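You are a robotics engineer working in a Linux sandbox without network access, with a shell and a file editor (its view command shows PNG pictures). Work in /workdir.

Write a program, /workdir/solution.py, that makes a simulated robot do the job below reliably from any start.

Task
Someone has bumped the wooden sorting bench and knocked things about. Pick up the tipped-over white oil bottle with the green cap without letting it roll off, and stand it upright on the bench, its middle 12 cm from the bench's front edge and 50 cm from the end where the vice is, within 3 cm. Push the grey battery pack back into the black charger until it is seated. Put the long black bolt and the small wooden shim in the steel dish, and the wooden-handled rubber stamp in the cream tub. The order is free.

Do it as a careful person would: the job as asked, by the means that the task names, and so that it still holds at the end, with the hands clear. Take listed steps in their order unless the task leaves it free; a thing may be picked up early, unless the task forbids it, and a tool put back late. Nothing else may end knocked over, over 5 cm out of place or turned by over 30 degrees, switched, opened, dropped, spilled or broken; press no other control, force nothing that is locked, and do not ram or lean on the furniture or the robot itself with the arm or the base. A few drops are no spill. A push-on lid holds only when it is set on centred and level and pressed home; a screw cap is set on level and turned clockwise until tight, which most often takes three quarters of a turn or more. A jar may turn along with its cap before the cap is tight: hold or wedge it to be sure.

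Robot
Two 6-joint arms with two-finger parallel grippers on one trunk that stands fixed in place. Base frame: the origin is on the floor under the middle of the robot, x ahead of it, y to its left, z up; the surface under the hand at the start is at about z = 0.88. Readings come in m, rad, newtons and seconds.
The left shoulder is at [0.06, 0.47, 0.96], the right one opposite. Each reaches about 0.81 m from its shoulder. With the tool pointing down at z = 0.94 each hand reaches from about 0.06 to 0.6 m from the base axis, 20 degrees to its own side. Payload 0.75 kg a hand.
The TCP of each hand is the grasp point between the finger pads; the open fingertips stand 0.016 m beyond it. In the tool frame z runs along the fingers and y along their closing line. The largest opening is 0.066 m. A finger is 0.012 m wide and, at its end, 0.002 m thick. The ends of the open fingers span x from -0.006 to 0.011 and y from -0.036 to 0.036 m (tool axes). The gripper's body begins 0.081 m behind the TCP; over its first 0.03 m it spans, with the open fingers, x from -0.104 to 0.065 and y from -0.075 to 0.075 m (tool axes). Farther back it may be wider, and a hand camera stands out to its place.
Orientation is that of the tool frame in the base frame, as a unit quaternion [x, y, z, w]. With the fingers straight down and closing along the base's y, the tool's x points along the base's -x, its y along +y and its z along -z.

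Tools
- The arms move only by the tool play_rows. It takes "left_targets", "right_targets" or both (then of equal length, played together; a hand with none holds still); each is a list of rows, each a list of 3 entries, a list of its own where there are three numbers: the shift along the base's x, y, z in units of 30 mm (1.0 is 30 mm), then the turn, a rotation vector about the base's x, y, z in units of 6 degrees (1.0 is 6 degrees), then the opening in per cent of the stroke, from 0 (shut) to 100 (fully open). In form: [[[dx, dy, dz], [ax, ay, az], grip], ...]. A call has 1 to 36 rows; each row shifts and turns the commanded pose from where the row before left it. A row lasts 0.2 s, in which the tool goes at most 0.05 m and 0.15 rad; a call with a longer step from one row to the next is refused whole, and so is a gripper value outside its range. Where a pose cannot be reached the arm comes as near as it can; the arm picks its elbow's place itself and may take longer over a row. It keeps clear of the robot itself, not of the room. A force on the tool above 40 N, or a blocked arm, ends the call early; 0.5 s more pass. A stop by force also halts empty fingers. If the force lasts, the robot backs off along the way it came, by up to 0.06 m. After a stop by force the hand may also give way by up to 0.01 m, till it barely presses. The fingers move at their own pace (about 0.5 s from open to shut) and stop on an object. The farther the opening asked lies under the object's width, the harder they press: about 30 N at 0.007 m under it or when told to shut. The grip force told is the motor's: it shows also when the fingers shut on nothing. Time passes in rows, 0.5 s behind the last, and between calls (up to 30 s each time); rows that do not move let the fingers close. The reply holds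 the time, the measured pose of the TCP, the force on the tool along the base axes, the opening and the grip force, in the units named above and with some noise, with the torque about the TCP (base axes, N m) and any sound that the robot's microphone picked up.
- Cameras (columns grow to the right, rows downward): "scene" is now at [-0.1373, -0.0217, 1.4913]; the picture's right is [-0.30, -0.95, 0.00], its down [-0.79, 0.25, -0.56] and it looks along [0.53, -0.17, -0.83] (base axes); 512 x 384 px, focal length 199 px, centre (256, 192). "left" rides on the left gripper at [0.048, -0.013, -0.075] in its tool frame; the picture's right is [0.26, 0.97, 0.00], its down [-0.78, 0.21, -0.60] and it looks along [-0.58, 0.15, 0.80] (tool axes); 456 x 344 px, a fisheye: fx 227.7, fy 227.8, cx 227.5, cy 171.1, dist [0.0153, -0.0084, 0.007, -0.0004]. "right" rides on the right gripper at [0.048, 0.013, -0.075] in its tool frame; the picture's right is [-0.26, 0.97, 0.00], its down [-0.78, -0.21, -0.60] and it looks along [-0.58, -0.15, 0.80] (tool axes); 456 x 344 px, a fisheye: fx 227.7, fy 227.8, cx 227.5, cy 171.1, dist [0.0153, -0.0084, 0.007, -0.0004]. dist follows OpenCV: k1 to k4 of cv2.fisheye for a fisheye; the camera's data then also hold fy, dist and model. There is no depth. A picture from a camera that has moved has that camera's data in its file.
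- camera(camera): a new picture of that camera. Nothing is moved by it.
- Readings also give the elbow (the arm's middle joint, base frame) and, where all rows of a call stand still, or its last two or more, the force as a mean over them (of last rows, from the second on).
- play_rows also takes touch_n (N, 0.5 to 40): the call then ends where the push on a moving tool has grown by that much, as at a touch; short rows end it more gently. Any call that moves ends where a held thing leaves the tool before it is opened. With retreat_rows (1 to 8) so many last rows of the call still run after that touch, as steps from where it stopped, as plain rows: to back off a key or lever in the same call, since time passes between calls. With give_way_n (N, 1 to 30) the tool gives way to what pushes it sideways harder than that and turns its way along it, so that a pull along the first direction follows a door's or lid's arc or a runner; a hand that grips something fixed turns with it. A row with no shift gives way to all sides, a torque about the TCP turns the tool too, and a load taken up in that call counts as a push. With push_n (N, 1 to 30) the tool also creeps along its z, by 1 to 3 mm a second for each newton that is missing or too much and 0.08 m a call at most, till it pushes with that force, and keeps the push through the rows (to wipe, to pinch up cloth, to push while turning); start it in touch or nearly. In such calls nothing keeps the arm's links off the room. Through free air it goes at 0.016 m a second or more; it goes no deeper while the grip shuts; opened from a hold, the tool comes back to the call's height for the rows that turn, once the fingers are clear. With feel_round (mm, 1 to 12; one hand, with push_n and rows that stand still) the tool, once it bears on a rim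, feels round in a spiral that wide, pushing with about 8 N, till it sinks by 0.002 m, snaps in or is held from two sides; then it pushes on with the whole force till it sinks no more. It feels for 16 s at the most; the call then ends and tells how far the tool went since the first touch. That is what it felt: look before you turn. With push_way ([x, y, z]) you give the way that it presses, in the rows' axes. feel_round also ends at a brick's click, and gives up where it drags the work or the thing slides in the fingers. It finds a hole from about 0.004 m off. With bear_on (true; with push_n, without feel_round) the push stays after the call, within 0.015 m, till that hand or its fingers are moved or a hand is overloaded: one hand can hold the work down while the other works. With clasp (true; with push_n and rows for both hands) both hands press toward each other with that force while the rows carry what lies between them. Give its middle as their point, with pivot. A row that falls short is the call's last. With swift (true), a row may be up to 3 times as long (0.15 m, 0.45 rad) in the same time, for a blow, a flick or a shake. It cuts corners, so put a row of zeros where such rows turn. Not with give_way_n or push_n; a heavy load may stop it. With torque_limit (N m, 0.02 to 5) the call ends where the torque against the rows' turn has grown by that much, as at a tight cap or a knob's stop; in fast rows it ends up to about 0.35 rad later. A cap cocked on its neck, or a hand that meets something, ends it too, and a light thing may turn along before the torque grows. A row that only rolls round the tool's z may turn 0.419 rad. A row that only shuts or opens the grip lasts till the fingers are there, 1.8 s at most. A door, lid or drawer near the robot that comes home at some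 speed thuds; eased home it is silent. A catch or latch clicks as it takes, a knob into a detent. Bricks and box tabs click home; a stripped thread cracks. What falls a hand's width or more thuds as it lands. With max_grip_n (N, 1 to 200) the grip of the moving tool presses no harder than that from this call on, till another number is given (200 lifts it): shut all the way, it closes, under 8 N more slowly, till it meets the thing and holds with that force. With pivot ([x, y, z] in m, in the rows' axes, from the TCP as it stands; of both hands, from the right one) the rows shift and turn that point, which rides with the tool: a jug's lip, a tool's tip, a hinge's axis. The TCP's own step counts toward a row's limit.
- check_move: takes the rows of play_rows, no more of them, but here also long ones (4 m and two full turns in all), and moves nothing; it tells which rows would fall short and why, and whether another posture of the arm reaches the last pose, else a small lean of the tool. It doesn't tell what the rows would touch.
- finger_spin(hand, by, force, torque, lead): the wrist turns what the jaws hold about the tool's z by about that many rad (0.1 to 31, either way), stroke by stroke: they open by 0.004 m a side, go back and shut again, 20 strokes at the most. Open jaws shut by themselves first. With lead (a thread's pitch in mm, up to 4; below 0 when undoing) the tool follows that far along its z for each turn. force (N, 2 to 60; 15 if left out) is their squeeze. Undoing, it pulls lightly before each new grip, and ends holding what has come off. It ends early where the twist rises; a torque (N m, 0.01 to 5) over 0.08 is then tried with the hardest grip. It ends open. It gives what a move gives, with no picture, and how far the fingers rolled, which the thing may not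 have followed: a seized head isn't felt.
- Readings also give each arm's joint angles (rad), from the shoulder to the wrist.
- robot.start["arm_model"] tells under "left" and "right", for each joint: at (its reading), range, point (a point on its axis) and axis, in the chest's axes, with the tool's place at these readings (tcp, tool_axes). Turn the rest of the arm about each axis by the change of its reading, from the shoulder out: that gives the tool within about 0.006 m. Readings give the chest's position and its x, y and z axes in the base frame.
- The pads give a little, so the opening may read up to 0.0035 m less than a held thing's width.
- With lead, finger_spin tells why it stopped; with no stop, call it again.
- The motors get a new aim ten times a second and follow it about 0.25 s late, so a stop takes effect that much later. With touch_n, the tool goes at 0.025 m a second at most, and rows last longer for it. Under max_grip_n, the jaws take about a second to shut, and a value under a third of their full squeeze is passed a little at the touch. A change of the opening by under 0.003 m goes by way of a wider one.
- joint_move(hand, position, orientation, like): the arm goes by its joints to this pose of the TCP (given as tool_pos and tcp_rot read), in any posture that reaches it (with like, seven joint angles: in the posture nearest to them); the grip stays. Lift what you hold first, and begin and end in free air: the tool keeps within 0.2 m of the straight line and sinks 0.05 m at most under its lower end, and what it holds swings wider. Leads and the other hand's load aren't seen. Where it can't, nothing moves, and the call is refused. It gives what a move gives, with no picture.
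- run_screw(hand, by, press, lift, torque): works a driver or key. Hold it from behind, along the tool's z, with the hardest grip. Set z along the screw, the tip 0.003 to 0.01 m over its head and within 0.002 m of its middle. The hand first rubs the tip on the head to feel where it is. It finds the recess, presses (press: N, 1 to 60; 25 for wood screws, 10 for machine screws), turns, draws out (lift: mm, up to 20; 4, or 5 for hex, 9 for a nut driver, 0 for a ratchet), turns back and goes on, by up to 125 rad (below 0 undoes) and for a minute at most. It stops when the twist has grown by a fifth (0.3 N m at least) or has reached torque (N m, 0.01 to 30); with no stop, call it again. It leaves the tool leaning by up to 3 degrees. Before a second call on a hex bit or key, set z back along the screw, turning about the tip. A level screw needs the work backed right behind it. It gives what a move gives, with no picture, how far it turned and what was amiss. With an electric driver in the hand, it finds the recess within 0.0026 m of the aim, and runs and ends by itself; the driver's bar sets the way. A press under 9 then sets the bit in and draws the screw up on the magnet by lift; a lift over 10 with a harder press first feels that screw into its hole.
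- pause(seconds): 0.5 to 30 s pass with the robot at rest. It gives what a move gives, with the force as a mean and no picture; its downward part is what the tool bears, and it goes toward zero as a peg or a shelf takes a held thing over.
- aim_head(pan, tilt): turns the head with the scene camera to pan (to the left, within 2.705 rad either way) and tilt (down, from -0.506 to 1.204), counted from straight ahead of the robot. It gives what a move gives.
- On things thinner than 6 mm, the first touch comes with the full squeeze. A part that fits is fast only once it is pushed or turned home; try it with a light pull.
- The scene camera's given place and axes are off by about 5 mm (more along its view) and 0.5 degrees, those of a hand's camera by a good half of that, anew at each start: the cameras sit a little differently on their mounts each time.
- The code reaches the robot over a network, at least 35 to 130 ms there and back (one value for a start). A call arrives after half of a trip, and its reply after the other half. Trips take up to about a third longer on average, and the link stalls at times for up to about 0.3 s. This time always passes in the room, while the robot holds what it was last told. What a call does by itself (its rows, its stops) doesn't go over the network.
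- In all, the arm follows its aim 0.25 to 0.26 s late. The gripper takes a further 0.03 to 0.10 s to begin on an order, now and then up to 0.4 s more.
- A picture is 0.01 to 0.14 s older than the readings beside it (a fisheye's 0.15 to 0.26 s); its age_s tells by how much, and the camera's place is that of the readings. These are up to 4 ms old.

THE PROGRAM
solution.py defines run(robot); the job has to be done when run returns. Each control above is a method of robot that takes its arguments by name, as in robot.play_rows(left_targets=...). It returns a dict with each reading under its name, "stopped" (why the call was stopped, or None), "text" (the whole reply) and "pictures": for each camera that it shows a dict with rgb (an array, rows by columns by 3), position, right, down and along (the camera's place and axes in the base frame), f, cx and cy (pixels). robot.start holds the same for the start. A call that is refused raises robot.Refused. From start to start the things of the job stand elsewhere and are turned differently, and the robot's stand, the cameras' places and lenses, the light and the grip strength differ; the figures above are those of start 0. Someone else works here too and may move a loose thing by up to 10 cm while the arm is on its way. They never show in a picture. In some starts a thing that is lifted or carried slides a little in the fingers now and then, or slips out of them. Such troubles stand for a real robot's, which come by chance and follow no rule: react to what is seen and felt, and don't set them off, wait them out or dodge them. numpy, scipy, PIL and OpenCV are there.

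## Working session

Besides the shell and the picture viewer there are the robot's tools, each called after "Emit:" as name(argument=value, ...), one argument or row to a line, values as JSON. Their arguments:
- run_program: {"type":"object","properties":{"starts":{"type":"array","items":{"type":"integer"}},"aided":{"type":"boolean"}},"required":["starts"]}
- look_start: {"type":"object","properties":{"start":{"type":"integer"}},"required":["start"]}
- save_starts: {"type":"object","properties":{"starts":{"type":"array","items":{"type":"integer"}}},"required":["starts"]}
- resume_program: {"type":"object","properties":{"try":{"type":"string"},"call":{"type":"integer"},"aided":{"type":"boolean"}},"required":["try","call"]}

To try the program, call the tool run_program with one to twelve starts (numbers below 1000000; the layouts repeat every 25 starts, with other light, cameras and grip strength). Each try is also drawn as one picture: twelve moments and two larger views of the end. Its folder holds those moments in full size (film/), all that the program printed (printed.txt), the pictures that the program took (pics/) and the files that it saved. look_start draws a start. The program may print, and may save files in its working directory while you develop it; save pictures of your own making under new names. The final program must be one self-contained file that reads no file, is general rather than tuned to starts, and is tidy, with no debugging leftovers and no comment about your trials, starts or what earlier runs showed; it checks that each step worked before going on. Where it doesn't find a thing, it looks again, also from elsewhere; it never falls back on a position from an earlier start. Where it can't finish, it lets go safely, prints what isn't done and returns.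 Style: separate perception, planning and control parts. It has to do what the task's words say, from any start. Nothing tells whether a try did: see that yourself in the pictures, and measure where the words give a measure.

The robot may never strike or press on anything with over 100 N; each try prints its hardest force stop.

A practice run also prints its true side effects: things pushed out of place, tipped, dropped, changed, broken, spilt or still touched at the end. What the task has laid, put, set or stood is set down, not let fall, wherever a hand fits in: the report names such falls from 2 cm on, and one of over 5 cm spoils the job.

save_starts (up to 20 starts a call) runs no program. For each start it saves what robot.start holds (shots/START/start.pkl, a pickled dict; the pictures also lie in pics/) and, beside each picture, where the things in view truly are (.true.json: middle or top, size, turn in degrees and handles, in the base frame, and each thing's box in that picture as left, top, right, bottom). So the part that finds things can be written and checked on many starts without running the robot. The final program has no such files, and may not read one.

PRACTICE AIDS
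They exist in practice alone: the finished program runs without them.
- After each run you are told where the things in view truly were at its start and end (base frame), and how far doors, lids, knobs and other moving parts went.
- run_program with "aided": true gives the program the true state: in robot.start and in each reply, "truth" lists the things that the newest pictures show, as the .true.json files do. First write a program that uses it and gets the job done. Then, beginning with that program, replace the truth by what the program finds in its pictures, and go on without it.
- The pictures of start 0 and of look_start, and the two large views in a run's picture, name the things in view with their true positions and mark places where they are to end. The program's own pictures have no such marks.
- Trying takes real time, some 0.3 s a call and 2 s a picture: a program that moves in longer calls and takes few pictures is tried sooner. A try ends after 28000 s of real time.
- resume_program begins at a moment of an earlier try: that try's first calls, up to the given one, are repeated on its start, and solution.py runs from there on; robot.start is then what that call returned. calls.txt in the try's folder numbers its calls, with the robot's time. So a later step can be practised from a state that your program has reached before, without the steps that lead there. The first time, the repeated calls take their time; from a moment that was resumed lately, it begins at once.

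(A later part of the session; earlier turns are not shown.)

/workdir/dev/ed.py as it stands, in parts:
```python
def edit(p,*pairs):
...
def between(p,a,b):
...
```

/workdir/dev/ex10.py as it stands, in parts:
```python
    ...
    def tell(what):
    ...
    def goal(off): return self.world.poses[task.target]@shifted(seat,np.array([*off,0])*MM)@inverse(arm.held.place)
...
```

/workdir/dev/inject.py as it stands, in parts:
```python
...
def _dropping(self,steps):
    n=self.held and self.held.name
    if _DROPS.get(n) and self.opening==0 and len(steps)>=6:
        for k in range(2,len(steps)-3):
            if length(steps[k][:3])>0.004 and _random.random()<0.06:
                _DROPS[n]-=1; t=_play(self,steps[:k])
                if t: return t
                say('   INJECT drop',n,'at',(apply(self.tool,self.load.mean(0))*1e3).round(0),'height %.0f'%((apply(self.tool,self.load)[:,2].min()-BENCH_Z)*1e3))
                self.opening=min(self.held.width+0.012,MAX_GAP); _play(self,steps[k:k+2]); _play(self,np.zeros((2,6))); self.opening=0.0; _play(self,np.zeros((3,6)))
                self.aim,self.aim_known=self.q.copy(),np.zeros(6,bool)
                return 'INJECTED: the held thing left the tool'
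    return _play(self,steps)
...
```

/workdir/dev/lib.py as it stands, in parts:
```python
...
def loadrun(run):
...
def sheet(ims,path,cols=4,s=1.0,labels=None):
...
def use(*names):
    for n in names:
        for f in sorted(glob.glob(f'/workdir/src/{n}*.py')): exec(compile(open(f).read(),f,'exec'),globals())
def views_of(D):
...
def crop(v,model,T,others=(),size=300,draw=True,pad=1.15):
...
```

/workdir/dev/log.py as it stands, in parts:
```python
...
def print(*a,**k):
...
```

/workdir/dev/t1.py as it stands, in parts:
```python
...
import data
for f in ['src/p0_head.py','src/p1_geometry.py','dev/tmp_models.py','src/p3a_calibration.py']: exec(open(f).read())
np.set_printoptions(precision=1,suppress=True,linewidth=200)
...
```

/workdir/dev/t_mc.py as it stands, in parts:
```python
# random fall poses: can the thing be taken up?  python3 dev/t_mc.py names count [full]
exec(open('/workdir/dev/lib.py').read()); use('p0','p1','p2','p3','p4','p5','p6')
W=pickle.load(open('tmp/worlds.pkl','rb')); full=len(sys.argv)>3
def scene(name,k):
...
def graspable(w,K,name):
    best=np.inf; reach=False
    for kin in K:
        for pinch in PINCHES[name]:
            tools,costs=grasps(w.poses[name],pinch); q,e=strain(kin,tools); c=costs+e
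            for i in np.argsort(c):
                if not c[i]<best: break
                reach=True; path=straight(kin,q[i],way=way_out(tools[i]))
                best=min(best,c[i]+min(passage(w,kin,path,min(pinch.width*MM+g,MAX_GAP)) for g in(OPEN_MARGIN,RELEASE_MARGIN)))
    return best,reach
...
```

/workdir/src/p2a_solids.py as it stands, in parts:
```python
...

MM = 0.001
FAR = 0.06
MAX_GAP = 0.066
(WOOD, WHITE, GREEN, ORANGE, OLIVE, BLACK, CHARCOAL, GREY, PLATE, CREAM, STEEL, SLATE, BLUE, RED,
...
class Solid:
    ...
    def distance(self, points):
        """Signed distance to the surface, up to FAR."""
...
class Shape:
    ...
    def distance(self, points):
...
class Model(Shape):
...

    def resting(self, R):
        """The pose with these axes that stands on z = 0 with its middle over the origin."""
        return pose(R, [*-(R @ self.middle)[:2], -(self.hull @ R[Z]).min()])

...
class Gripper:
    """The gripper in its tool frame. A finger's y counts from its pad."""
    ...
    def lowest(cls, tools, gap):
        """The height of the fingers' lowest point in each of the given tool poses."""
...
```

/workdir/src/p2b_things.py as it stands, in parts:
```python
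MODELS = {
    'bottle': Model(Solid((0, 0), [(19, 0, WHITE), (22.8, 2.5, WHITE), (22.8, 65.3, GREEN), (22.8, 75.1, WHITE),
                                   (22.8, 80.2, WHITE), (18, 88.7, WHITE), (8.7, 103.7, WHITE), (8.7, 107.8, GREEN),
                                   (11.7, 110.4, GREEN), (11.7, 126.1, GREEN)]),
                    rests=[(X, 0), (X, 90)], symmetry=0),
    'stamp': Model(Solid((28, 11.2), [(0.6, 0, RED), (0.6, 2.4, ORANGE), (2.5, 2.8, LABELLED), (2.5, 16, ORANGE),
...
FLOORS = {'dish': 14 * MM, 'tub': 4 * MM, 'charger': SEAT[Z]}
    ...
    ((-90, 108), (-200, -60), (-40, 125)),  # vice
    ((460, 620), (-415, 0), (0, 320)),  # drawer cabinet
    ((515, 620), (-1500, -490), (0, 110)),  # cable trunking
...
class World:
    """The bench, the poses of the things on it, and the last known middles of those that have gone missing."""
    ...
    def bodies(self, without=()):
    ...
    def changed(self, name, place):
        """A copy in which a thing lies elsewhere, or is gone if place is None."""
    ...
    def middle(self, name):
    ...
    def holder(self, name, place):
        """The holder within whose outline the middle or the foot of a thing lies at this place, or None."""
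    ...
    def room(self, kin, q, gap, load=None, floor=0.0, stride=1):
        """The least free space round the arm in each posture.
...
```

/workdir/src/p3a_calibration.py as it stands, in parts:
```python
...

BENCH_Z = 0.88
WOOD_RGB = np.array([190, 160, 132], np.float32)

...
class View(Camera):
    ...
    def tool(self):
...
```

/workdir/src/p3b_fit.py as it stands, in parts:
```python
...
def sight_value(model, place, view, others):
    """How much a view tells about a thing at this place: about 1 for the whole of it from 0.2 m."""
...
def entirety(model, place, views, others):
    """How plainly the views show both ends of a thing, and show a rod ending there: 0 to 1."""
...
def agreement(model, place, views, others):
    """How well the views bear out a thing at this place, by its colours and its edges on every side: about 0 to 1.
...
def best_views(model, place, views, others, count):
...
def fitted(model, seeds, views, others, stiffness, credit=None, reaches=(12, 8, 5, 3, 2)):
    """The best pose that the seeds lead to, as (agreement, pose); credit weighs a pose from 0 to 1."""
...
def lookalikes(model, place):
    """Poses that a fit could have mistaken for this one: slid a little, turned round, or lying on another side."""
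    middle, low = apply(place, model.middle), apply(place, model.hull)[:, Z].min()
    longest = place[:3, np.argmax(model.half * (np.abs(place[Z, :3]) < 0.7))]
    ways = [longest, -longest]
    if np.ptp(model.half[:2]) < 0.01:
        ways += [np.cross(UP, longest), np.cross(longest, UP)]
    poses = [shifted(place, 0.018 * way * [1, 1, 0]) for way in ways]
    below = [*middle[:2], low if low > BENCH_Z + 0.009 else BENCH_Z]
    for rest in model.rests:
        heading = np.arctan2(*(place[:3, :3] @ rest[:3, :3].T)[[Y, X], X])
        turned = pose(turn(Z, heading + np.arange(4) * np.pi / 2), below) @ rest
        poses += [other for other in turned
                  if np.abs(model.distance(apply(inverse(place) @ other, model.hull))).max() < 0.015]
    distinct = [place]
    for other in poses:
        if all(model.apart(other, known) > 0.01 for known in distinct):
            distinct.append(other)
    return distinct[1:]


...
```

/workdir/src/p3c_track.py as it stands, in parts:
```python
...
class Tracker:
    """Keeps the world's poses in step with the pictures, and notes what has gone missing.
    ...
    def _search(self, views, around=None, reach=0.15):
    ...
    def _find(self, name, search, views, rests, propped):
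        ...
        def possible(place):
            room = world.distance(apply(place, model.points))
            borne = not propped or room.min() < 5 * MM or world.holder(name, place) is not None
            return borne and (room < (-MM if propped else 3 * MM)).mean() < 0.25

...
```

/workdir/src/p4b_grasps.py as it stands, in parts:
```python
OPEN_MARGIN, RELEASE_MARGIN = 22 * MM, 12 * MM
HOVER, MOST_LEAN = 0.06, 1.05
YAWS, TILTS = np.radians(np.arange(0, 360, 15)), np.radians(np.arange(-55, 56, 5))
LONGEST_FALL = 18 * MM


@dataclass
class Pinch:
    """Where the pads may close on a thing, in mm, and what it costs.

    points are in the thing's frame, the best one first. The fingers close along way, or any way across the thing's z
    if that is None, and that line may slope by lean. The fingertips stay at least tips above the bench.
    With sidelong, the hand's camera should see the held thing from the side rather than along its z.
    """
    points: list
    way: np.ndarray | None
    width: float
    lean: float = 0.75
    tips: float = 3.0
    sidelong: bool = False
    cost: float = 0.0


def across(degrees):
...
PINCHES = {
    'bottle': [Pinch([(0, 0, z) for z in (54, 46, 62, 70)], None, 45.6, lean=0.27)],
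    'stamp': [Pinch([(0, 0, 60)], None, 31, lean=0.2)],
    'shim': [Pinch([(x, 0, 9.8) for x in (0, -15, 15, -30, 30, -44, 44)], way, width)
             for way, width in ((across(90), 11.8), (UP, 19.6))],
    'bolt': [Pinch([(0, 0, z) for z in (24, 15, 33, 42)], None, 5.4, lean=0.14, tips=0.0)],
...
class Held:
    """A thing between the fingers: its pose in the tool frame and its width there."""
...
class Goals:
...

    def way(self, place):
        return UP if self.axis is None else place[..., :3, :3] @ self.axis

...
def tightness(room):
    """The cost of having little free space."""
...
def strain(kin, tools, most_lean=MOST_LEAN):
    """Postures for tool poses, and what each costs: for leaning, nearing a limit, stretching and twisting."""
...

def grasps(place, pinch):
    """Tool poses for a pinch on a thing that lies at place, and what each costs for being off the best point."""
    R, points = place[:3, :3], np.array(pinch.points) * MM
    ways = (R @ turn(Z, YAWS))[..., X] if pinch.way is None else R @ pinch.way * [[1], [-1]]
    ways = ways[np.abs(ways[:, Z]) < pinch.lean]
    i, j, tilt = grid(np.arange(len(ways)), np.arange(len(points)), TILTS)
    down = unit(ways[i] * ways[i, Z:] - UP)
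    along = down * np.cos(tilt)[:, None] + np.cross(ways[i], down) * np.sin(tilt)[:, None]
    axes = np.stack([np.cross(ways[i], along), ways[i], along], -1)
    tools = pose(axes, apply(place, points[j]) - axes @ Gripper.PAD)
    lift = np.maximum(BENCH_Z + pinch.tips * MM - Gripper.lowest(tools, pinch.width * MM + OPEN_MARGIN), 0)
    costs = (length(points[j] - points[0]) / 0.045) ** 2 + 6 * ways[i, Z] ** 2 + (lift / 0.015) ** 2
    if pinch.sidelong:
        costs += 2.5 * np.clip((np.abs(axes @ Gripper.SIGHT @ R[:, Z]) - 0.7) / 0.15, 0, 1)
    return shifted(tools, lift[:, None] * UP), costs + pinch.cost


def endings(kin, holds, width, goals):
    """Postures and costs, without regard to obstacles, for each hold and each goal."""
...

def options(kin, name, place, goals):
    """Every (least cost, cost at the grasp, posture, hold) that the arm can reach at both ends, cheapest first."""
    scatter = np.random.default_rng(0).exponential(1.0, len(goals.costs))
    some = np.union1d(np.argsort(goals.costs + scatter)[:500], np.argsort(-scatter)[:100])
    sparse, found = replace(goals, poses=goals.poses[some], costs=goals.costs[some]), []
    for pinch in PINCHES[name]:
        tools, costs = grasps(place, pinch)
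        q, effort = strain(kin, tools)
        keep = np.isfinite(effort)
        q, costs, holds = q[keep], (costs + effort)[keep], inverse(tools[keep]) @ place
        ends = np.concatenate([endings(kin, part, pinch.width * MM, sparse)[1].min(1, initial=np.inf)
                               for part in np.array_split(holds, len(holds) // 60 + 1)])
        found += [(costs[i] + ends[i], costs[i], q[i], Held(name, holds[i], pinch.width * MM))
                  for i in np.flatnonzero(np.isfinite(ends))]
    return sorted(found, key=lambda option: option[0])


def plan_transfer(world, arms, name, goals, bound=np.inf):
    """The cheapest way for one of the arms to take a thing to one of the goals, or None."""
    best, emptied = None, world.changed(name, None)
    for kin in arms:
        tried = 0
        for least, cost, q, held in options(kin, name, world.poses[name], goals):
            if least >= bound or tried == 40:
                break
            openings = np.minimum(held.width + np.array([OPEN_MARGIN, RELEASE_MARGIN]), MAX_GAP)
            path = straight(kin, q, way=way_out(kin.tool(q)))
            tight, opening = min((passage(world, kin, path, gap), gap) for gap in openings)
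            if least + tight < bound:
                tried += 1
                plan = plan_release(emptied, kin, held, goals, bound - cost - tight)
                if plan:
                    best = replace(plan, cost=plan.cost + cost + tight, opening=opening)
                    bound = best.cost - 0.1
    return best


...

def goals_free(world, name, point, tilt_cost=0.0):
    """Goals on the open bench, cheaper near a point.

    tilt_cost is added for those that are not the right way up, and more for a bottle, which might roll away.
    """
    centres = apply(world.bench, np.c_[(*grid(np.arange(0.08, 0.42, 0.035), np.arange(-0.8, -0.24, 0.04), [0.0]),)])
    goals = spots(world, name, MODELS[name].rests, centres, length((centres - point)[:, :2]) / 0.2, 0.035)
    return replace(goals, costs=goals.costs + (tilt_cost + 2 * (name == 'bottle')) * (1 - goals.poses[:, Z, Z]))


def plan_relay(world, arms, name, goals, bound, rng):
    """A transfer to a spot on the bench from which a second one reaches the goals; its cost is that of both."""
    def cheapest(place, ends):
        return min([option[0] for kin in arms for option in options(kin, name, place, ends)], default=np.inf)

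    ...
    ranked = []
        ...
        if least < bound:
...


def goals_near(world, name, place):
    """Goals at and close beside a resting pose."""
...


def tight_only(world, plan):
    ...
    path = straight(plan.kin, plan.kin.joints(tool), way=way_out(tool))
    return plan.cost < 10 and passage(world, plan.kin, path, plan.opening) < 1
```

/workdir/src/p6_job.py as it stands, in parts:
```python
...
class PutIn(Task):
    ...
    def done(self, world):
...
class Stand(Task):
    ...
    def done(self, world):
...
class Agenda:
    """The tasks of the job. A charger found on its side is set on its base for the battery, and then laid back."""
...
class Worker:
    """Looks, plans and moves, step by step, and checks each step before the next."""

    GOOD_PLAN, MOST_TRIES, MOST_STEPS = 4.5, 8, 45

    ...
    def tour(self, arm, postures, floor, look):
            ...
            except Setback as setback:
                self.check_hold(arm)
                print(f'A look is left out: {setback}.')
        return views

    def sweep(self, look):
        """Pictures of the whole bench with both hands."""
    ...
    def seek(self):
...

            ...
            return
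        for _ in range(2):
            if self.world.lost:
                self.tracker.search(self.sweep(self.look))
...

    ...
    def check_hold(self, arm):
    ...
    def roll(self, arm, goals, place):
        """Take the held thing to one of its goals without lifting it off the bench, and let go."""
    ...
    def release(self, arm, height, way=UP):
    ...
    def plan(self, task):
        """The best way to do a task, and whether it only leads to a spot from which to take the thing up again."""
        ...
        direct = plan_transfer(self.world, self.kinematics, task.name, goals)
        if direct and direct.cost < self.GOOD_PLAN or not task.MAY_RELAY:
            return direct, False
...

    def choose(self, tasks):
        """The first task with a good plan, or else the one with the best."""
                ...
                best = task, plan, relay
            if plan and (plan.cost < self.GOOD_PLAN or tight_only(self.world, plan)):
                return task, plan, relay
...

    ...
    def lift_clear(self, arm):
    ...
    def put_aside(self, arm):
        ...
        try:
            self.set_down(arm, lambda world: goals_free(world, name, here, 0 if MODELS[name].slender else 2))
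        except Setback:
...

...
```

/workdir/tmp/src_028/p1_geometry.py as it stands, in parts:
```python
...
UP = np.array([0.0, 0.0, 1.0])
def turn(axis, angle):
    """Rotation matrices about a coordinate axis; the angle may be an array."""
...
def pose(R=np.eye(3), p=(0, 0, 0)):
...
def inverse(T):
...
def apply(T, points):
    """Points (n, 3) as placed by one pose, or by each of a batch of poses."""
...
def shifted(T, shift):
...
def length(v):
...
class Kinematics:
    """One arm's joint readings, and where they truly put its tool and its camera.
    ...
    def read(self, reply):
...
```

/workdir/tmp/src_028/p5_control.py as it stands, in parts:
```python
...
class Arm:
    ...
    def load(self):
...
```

```bash
cd /workdir; python3 - <<'EOF'
exec(open('dev/ed.py').read())
p='src/p4b_grasps.py'
edit(p,
('''    def way(self, place):
''','''    def among(self, indices):
        return replace(self, poses=self.poses[indices], costs=self.costs[indices])

    def sparse(self, count):
        """About so many of the cheaper goals, and some of the others."""
        scatter = np.random.default_rng(0).exponential(1.0, len(self.costs))
        return self.among(np.union1d(np.argsort(self.costs + scatter)[:count], np.argsort(-scatter)[:count // 5]))

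    def way(self, place):
'''),
(between(p,'def options(','def plan_transfer('),'''def ending_costs(kin, holds, width, goals):
    """The costs of endings alone, for many holds."""
    return np.concatenate([endings(kin, part, width, goals)[1] for part in np.array_split(holds, len(holds) // 40 + 1)])


def reachable(kin, place, pinch):
    """Postures, costs and holds of the grasps that an arm reaches."""
    tools, costs = grasps(place, pinch)
    q, effort = strain(kin, tools)
    keep = np.isfinite(effort)
    return q[keep], (costs + effort)[keep], inverse(tools[keep]) @ place


def options(kin, name, place, goals):
    """Every (least cost, cost at the grasp, posture, hold) that the arm can reach at both ends, cheapest first."""
    found = []
    for pinch in PINCHES[name]:
        q, costs, holds = reachable(kin, place, pinch)
        ends = ending_costs(kin, holds, pinch.width * MM, goals.sparse(500)).min(1, initial=np.inf)
        found += [(costs[i] + ends[i], costs[i], q[i], Held(name, holds[i], pinch.width * MM))
                  for i in np.flatnonzero(np.isfinite(ends))]
    return sorted(found, key=lambda option: option[0])


'''),
(between(p,'def plan_relay(','def goals_near('),'''def costs_to(world, arms, name, stops, rng):
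    """For each of the stops, about the least cost of bringing a thing there from where it lies."""
    least = np.full(len(stops.costs), np.inf)
    for kin, pinch in itertools.product(arms, PINCHES[name]):
        q, costs, holds = reachable(kin, world.poses[name], pinch)
        if len(q):
            costs = costs + tightness(world.room(kin, q, pinch.width * MM + RELEASE_MARGIN, floor=-FAR, stride=5))
            some = np.argsort(costs + rng.exponential(2.0, len(q)))[:80]
            ends = ending_costs(kin, holds[some], pinch.width * MM, stops)
            least = np.minimum(least, (costs[some, None] + ends).min(0))
    return least


def costs_from(arms, name, stops, goals, rng):
    """For each of the stops, about the least cost of taking a thing from there to one of the goals."""
    least = np.full(len(stops.costs), np.inf)
    for kin, pinch, rest in itertools.product(arms, PINCHES[name], MODELS[name].rests):
        place, alike = shifted(rest, BENCH_Z * UP), length(stops.poses[:, Z, :3] - rest[Z, :3]) < 0.01
        tools, costs = grasps(place, pinch)
        some = np.argsort(costs + rng.exponential(2.0, len(costs)))[:300]
        holds = inverse(tools[some]) @ place
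        costs = costs[some] + ending_costs(kin, holds, pinch.width * MM, goals.sparse(300)).min(1, initial=np.inf)
        some = np.argsort(costs + rng.exponential(1.0, len(costs)))[:min(60, np.isfinite(costs).sum())]
        efforts = strain(kin, stops.poses[alike] @ inverse(holds[some])[:, None])[1]
        least[alike] = np.minimum(least[alike], (costs[some, None] + efforts).min(0, initial=np.inf))
    return least


def plan_relay(world, arms, name, goals, bound, rng):
    """A transfer to a stop on the bench from which a second one reaches the goals; its cost is that of both.

    Where nothing else helps, the second one may lead to a further stop.
    """
    stops = goals_free(world, name, (world.middle(name) + goals.poses[0, :3, 3]) / 2).sparse(2000)
    there, best = costs_to(world, arms, name, stops, rng), None
    for _ in range(2 if bound == np.inf else 1):
        onward = costs_from(arms, name, stops, goals, rng)
        for i in np.argsort(there + onward + rng.exponential(0.7, len(there)))[:12]:
            first = there[i] + onward[i] < bound and plan_transfer(world, arms, name, stops.among([i]), bound)
            second = first and plan_transfer(world.changed(name, first.goal), arms, name, goals, bound - first.cost)
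            if second:
                best = replace(first, cost=first.cost + second.cost)
                bound = best.cost - 0.3
        if best:
            break
        goals = replace(stops, costs=stops.costs + onward).among(np.isfinite(onward))
    return best


'''))
EOF
cat > dev/t_mc2.py <<'EOF'
sys_args=__import__('sys').argv[1:]; __import__('sys').argv=['','-']; exec(open('/workdir/dev/t_mc.py').read())
for a in sys_args:
    name,k=a.split(':'); n,w,K=scene(name,int(k)); wk=Worker.__new__(Worker); wk.world,wk.kinematics,wk.rng=w,K,np.random.default_rng(1); task=[t for t in Agenda().tasks if t.name==name][0]; s=a
    for step in range(5):
        t=time.time(); p,relay=wk.plan(task); s+=' | %s %.0fs'%('NONE' if p is None else '%s %s %.1f'%(p.kin.side,'relay' if relay else 'direct',p.cost),time.time()-t)
        if not relay: break
        w.poses[name]=p.goal; s+=' -> %s z%s'%(w.middle(name)[:2],p.goal[:3,2].round(1))
    print(s,flush=True)
EOF
(OMP_NUM_THREADS=1 timeout 500 python3 dev/t_mc2.py bottle:17 bottle:57 shim:26 stamp:4 stamp:5 stamp:40 > tmp/mc1.txt 2>&1 &); OMP_NUM_THREADS=1 timeout 500 python3 dev/t_mc2.py battery:4 battery:5 battery:14 battery:27 battery:36 battery:37 battery:38; cat tmp/mc1.txt
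```

```text
battery:4 | right relay 18.5 9s -> [ 0.52 -0.19] z[ 0. -0. -1.] | right relay 3.4 2s -> [ 0.48 -0.19] z[ 0.3 -1.   0. ] | right direct 1.4 0s
battery:5 | right relay 19.5 3s -> [ 0.58 -0.19] z[ 0. -0. -1.] | right relay 3.5 1s -> [ 0.51 -0.23] z[ 0.5 -0.9  0. ] | right direct 1.7 0s
battery:14 | right relay 5.1 7s -> [ 0.45 -0.33] z[ 0.  0. -1.] | right relay 3.3 3s -> [ 0.45 -0.33] z[ 0. -1.  0.] | right direct 1.6 0s
battery:27 | left relay 19.2 3s -> [ 0.52 -0.07] z[ 0. -0. -1.] | right relay 3.1 1s -> [ 0.52 -0.23] z[ 0.3 -1.   0. ] | right direct 1.4 0s
battery:36 | left relay 8.2 1s -> [ 0.48 -0.11] z[0. 0. 1.] | right direct 6.6 1s
battery:37 | right relay 3.5 2s -> [ 0.49 -0.25] z[-0. -0. -1.] | right relay 3.4 1s -> [ 0.45 -0.25] z[0. 1. 0.] | right direct 1.6 0s
battery:38 | right relay 15.1 3s -> [ 0.5  -0.13] z[ 0. -0. -1.] | right relay 3.7 2s -> [ 0.46 -0.21] z[ 0.7 -0.7  0. ] | right direct 1.8 0s
bottle:17 | left relay 3.5 3s -> [0.44 0.02] z[-0.3 -1.   0. ] | right direct 1.0 0s
bottle:57 | right relay 3.1 2s -> [ 0.39 -0.09] z[-0.9  0.5  0. ] | left direct 1.0 0s
shim:26 | right relay 15.4 4s -> [0.52 0.06] z[-1.   0.3  0. ] | left direct 3.1 1s
stamp:4 | left relay 2.5 4s -> [0.48 0.05] z[-0.  -1.  -0.3] | right relay 2.1 1s -> [0.52 0.05] z[0. 0. 1.] | left direct 0.3 0s
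stamp:5 | left relay 3.5 3s -> [0.58 0.21] z[ 0.   1.  -0.3] | left direct 2.4 0s
stamp:40 | right relay 3.9 2s -> [0.44 0.02] z[ 0.5  0.8 -0.3] | left direct 2.4 0s
```

```bash
cd /workdir; python3 - <<'EOF'
exec(open('dev/ed.py').read())
p='src/p4b_grasps.py'
edit(p,("    Where nothing else helps, the second one may lead to a further stop.","    Where that is hard, the second one may lead to a further stop."),
("    for _ in range(2 if bound == np.inf else 1):\n","    for _ in range(2):\n"),
("        if best:\n            break\n        goals = replace(stops, costs=stops.costs + onward)","        if bound < HARD_PLAN:\n            break\n        goals = replace(stops, costs=stops.costs + onward + 2)"),
("LONGEST_FALL = 18 * MM\n","LONGEST_FALL = 18 * MM\nGOOD_PLAN, HARD_PLAN = 4.5, 10.0\n"),
("plan.cost < 10 and","plan.cost < HARD_PLAN and"),
("def goals_free(world, name, point, tilt_cost=0.0):","def goals_free(world, name, point, tilt_cost):"),
("    tilt_cost is added for those that are not the right way up, and more for a bottle, which might roll away.","    Unless the thing is slender, lying costs tilt_cost more than standing, and more still for a bottle, which may roll."),
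("    return replace(goals, costs=goals.costs + (tilt_cost + 2 * (name == 'bottle')) * (1 - goals.poses[:, Z, Z]))",
 "    tilt_cost = 0 if MODELS[name].slender else tilt_cost + 2 * (name == 'bottle')\n    return replace(goals, costs=goals.costs + tilt_cost * (1 - goals.poses[:, Z, Z]))"),
("goals.poses[0, :3, 3]) / 2).sparse(2000)","goals.poses[0, :3, 3]) / 2, 0.7).sparse(2000)"))
p='src/p6_job.py'
edit(p,("goals_free(world, name, here, 0 if MODELS[name].slender else 2)","goals_free(world, name, here, 2)"),
("    GOOD_PLAN, MOST_TRIES, MOST_STEPS = 4.5, 8, 45","    MOST_TRIES, MOST_STEPS = 8, 45"),
("direct.cost < self.GOOD_PLAN","direct.cost < GOOD_PLAN"),("plan.cost < self.GOOD_PLAN","plan.cost < GOOD_PLAN"))
s=open('dev/lib.py').read().replace("f'/workdir/src/{n}*.py'","os.environ.get('SRC','/workdir/src')+f'/{n}*.py'"); open('dev/lib.py','w').write(s)
EOF
python3 -c "
exec(open('/workdir/dev/lib.py').read()); use('p0','p1','p2'); print({n:m.slender for n,m in MODELS.items()})"
cat > dev/t_plan2.py <<'EOF'
exec(open('/workdir/dev/lib.py').read()); use('p0','p1','p2','p3','p4','p5','p6')
W=pickle.load(open('tmp/worlds.pkl','rb'))
for n in sorted(W):
    if n in(4,10): continue
    bench,first,last,st,err=W[n]; K=[Kinematics(s,st) for s in('left','right')]
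    for kin in K: kin.error=err[kin.side]
    w=World(bench); w.poses=dict(first); wk=Worker.__new__(Worker); wk.world,wk.kinematics,wk.rng=w,K,np.random.default_rng(1); A=Agenda(); s='%2d'%n; t=time.time()
    for _ in range(14):
        task,p,relay=wk.choose([t for t in A.tasks if not t.done(w)])
        if not task: break
        s+=' %s%s%.1f'%(task.name[:3],'~%d:'%round(p.goal[2,2]) if relay else ':',p.cost); w.poses[task.name]=p.goal
    print(s,'%.0fs'%(time.time()-t),[t.name for t in A.tasks if not t.done(w)],flush=True)
EOF
(SRC=/workdir/tmp/src_028 OMP_NUM_THREADS=1 timeout 1500 python3 dev/t_plan2.py > tmp/p_old.txt 2>&1 &); OMP_NUM_THREADS=1 timeout 570 python3 dev/t_plan2.py > tmp/p_new.txt; sort -s -n -k1,1 tmp/p_old.txt tmp/p_new.txt
```

```text
{'bottle': np.False_, 'stamp': np.False_, 'shim': np.True_, 'bolt': np.True_, 'battery': np.False_, 'charger': np.False_, 'tub': np.False_, 'dish': np.False_, 'loaded charger': np.False_}
 0 bol:1.4 shi:2.4 sta:0.8 bat:1.4 bot:1.0 2s []
 0 bol:1.4 shi:2.4 sta:0.8 bat:1.4 bot:1.0 2s []
 1 bol:1.9 shi:3.3 sta:2.0 bat:1.3 bot:1.0 3s []
 1 bol:1.9 shi:3.3 sta:2.0 bat:1.3 bot:1.0 3s []
 2 bol:1.6 shi:2.6 sta:2.9 bat:1.3 bot:1.0 2s []
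 2 bol:1.6 shi:2.6 sta:2.9 bat:1.3 bot:1.0 2s []
 3 bol:3.3 shi:2.5 sta:1.3 bat~1:3.0 bat:2.3 bot:1.0 2s []
 3 bol:3.3 shi:2.5 sta:1.3 bat~1:2.9 bat:2.3 bot:1.0 3s []
 5 bol~0:4.4 bol:3.4 shi:4.3 sta~1:0.7 sta:0.5 bat:1.6 bot:1.0 11s []
 5 bol~0:4.4 bol:3.7 shi:4.0 sta~1:0.7 sta:0.3 bat:1.6 bot:1.0 10s []
 6 bol:8.3 shi:4.7 sta~1:0.6 sta:0.4 bat:2.0 bot:1.0 12s []
 6 bol~0:4.3 bol:3.5 shi:4.0 sta~1:0.6 sta:0.4 bat:2.0 bot:1.0 9s []
 7 bol:0.3 shi:1.7 sta:0.8 bat:1.2 bot:1.0 3s []
 7 bol:0.3 shi:1.7 sta:0.8 bat:1.2 bot:1.0 2s []
 8 bol:1.1 shi:2.2 sta:0.6 bat:1.8 bot:1.0 2s []
 8 bol:1.1 shi:2.2 sta:0.6 bat:1.8 bot:1.0 2s []
 9 bol:2.5 shi:4.1 sta:1.1 bat~0:3.0 bat:1.6 bot:1.0 2s []
 9 bol:2.5 shi:4.1 sta:1.1 bat~1:2.7 bat:2.4 bot:1.0 3s []
11 bol:1.7 shi:3.0 sta:0.4 bat:1.8 bot:1.0 2s []
11 bol:1.7 shi:3.0 sta:0.4 bat:1.8 bot:1.0 2s []
12 bol:2.8 shi:4.4 sta:2.6 bat:1.7 bot:1.0 3s []
12 bol:2.8 shi:4.4 sta:2.6 bat:1.7 bot:1.0 3s []
13 bol:1.7 shi:3.0 sta:2.8 bat:1.2 bot:1.0 2s []
13 bol:1.7 shi:3.0 sta:2.8 bat:1.2 bot:1.0 2s []
14 bol:0.4 shi:1.9 sta:0.7 bat:1.4 bot:1.0 2s []
14 bol:0.4 shi:1.9 sta:0.7 bat:1.4 bot:1.0 2s []
15 bol:2.6 shi:4.1 sta~1:0.6 sta:0.4 bat~0:2.7 bat:1.5 bot:1.0 7s []
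15 bol:2.6 shi:4.1 sta~1:0.7 sta:0.4 bat~0:3.4 bat:1.4 bot:1.0 4s []
16 bol:2.0 shi:3.0 sta:0.1 bat:1.4 bot:1.0 2s []
16 bol:2.0 shi:3.0 sta:0.1 bat:1.4 bot:1.0 2s []
17 bol:2.2 shi:3.4 sta:0.9 bat:1.2 bot:1.0 2s []
17 bol:2.2 shi:3.4 sta:0.9 bat:1.2 bot:1.0 2s []
18 bol:3.1 shi:3.5 sta:1.7 bat:2.0 bot:1.0 3s []
18 bol:3.1 shi:3.5 sta:1.7 bat:2.0 bot:1.0 2s []
19 bol:3.6 shi:6.9 sta:1.2 bat~1:2.1 bat:1.8 bot:1.0 4s []
20 bol:2.7 shi:3.5 sta:1.1 bat:2.1 bot:1.0 2s []
21 bol:2.0 shi:3.6 sta:0.3 bat:1.8 bot:1.0 2s []
22 bol:0.9 shi:2.1 sta:1.3 bat:1.3 bot:1.0 1s []
23 bol:0.4 shi:2.0 sta:0.6 bat:1.2 bot:1.0 1s []
24 bol:1.6 shi:2.4 sta:0.5 bat:1.2 bot:1.0 2s []
```

```bash
cd /workdir; cat > dev/t_i.py <<'EOF'
exec(open('/workdir/dev/lib.py').read()); use('p0','p1','p2','p3','p4')
D=loadrun('029_start305'); L=[l for l in D['log'] if l['kind']=='pic']; K,V=views_of(dict(D,log=L[77:121])); w=World(D['bench']); w.poses={n:p for n,p in L[121]['poses'].items()}; m=MODELS['bolt']; o=w.bodies()
seeds=[pose(turn(Z,y),[.53,.178,BENCH_Z])@m.rests[0] for y in np.radians([6,186])]
for vs in (V[:4],V[4:24],V[24:44]):
    sc,P=fitted(m,seeds,vs,o,m.unrest); room=w.distance(apply(P,m.points))
    print(sc,apply(P,m.middle)*1e3,entirety(m,P,vs,o),(room<3*MM).mean(),room.min(),[(round(sight_value(m,P,v,o),2),round(agreement(m,P,[v],o),2)) for v in best_views(m,P,vs,o,7)])
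    T=Tracker(w); S=T._search(vs); print([(apply(s,m.middle)*1e3).round().tolist()[:2] for s in S.seeds(m,8,lambda p:(w.distance(apply(p,m.points))<3*MM).mean()<.25,m.rests)])
sheet([crop(v,m,P,o,size=240,pad=2.2,draw=d) for d in (0,1) for v in best_views(m,P,V[4:24],o,5)],'tmp/s.png',cols=5)
EOF
python3 dev/t_i.py
```

```text
0.6765881197389998 [529.54 177.95 884.53] 0.0 0.2716049382716049 -0.00057984143 [(np.float64(0.72), 0.63), (np.float64(0.14), 0.87)]
[[785.0, 105.0], [785.0, 161.0], [785.0, 121.0], [784.0, 201.0], [785.0, 65.0], [784.0, 245.0], [328.0, 204.0], [328.0, 200.0]]
0.6549804528947125 [529.66 178.14 884.55] 0.0 0.24691358024691357 -0.0004283674 [(np.float64(0.29), 0.53), (np.float64(0.18), 0.66), (np.float64(0.12), 0.94), (np.float64(0.12), 0.74), (np.float64(0.1), 0.81), (np.float64(0.09), 0.18), (np.float64(0.08), 0.72)]
[[784.0, 201.0], [784.0, 257.0], [785.0, 161.0], [785.0, 105.0], [784.0, 217.0], [784.0, 237.0], [784.0, 277.0], [785.0, 133.0]]
0.6691259864200202 [529.58 177.88 884.57] 0.0 0.25925925925925924 -0.0005258955 [(np.float64(0.16), 0.61), (np.float64(0.1), 0.36), (np.float64(0.1), 0.77), (np.float64(0.09), 0.84), (np.float64(0.09), 0.68), (np.float64(0.08), 0.73), (np.float64(0.07), 0.82)]
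[[784.0, 257.0], [784.0, 201.0], [785.0, 105.0], [785.0, 161.0], [784.0, 245.0], [784.0, 269.0], [784.0, 221.0], [785.0, 65.0]]
```

```bash
cd /workdir; python3 - <<'EOF'
exec(open('dev/ed.py').read())
edit('src/p2b_things.py',("((460, 620), (-415, 0), (0, 320))","((452, 620), (-415, 0), (0, 320))"))
edit('src/p3a_calibration.py',("BENCH_Z = 0.88\n",""))
edit('src/p2a_solids.py',("MM = 0.001\n","MM = 0.001\nBENCH_Z = 0.88\n"),
('''    def resting(self, R):''','''    def footing(self, place):
        """How high over the bench the thing's lowest point is; 0 where that is too little to tell."""
        height = apply(place, self.hull)[:, Z].min() - BENCH_Z
        return height if height > 7 * MM else 0.0

    def resting(self, R):'''))
edit('src/p3b_fit.py',("    middle, low = apply(place, model.middle), apply(place, model.hull)[:, Z].min()\n",""),
("    below = [*middle[:2], low if low > BENCH_Z + 0.009 else BENCH_Z]","    below = [*apply(place, model.middle)[:2], BENCH_Z + model.footing(place)]"))
edit('src/p3c_track.py',
('''            room = world.distance(apply(place, model.points))
            borne = not propped or room.min() < 5 * MM or world.holder(name, place) is not None
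''','''            room, holder = world.distance(apply(place, model.points)), world.holder(name, place)
            borne = model.footing(place) > FLOORS[holder] - 7 * MM if holder else not propped or room.min() < 5 * MM
'''))
edit('src/p4b_grasps.py',
("stay at least tips above the bench.","stay at least tips above what it lies on."),
("def grasps(place, pinch):","def grasps(name, place, pinch):"),
("    lift = np.maximum(BENCH_Z + pinch.tips * MM - Gripper.lowest(tools, pinch.width * MM + OPEN_MARGIN), 0)\n",
 "    floor = BENCH_Z + MODELS[name].footing(place) + pinch.tips * MM\n    lift = np.maximum(floor - Gripper.lowest(tools, pinch.width * MM + OPEN_MARGIN), 0)\n"),
("def reachable(kin, place, pinch):","def reachable(kin, name, place, pinch):"),
("    tools, costs = grasps(place, pinch)\n    q, effort","    tools, costs = grasps(name, place, pinch)\n    q, effort"),
("reachable(kin, place, pinch)\n        ends","reachable(kin, name, place, pinch)\n        ends"),
("reachable(kin, world.poses[name], pinch)","reachable(kin, name, world.poses[name], pinch)"),
("        tools, costs = grasps(place, pinch)\n        some","        tools, costs = grasps(name, place, pinch)\n        some"),
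("    'stamp': [Pinch([(0, 0, 60)], None, 31, lean=0.2)],","    'stamp': [Pinch([(0, 0, 60)], None, 31, lean=0.4),\n              Pinch([(x, 0, 10) for x in (0, -18, 18)], across(90), 27.4, lean=0.4, cost=4.0)],"))
edit('src/p6_job.py',
('''                    self.check_hold(arm)
                    self.lift_clear(arm)
''','''                    self.check_hold(arm)
                    if arm.held and self.world.holder(arm.held.name, arm.tool @ arm.held.place) == 'charger':
                        self.release(arm, HOVER)  # it may have latched
                    self.lift_clear(arm)
'''))
EOF
sed -i 's/grasps(w.poses\[name\],pinch)/grasps(name,w.poses[name],pinch)/' dev/t_mc.py; awk 'length>120{print FILENAME": "FNR}' src/*.py
python3 - <<'EOF'
s=open('/workdir/dev/inject.py').read()
s=s.replace("len(steps)>=6:","len(steps)>=6 and not WORKER.world.holder(n,self.tool@self.held.place):")
open('/workdir/dev/inject.py','w').write(s)
EOF
(OMP_NUM_THREADS=1 timeout 400 python3 dev/t_mc.py bottle,stamp 69 full > tmp/mc1.txt 2>&1 &); OMP_NUM_THREADS=1 timeout 400 python3 dev/t_mc.py battery,shim 69 full; cat tmp/mc1.txt; dev/mk.sh dev/log.py dev/inject.py
```

```text
   battery 50 layout 5 far [ 0.56 -0.12  0.91] room 30 z [ 0.4  -0.92  0.  ] cost inf
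   battery 53 layout 8 tight [ 0.68 -0.13  0.91] room 0 z [0. 0. 1.] cost inf
battery Counter({'relay': 36, 'direct': 31, 'far': 1, 'tight': 1})
   shim 63 layout 19 tight [ 0.69 -0.02  0.89] room 15 z [0. 0. 1.] cost inf
shim Counter({'direct': 65, 'relay': 3, 'tight': 1})
bottle Counter({'direct': 67, 'relay': 2})
   stamp 37 layout 16 tight [ 0.31 -0.12  0.89] room 7 z [0.3  0.95 0.03] cost inf
stamp Counter({'direct': 41, 'relay': 27, 'tight': 1})
2785 solution.py
```

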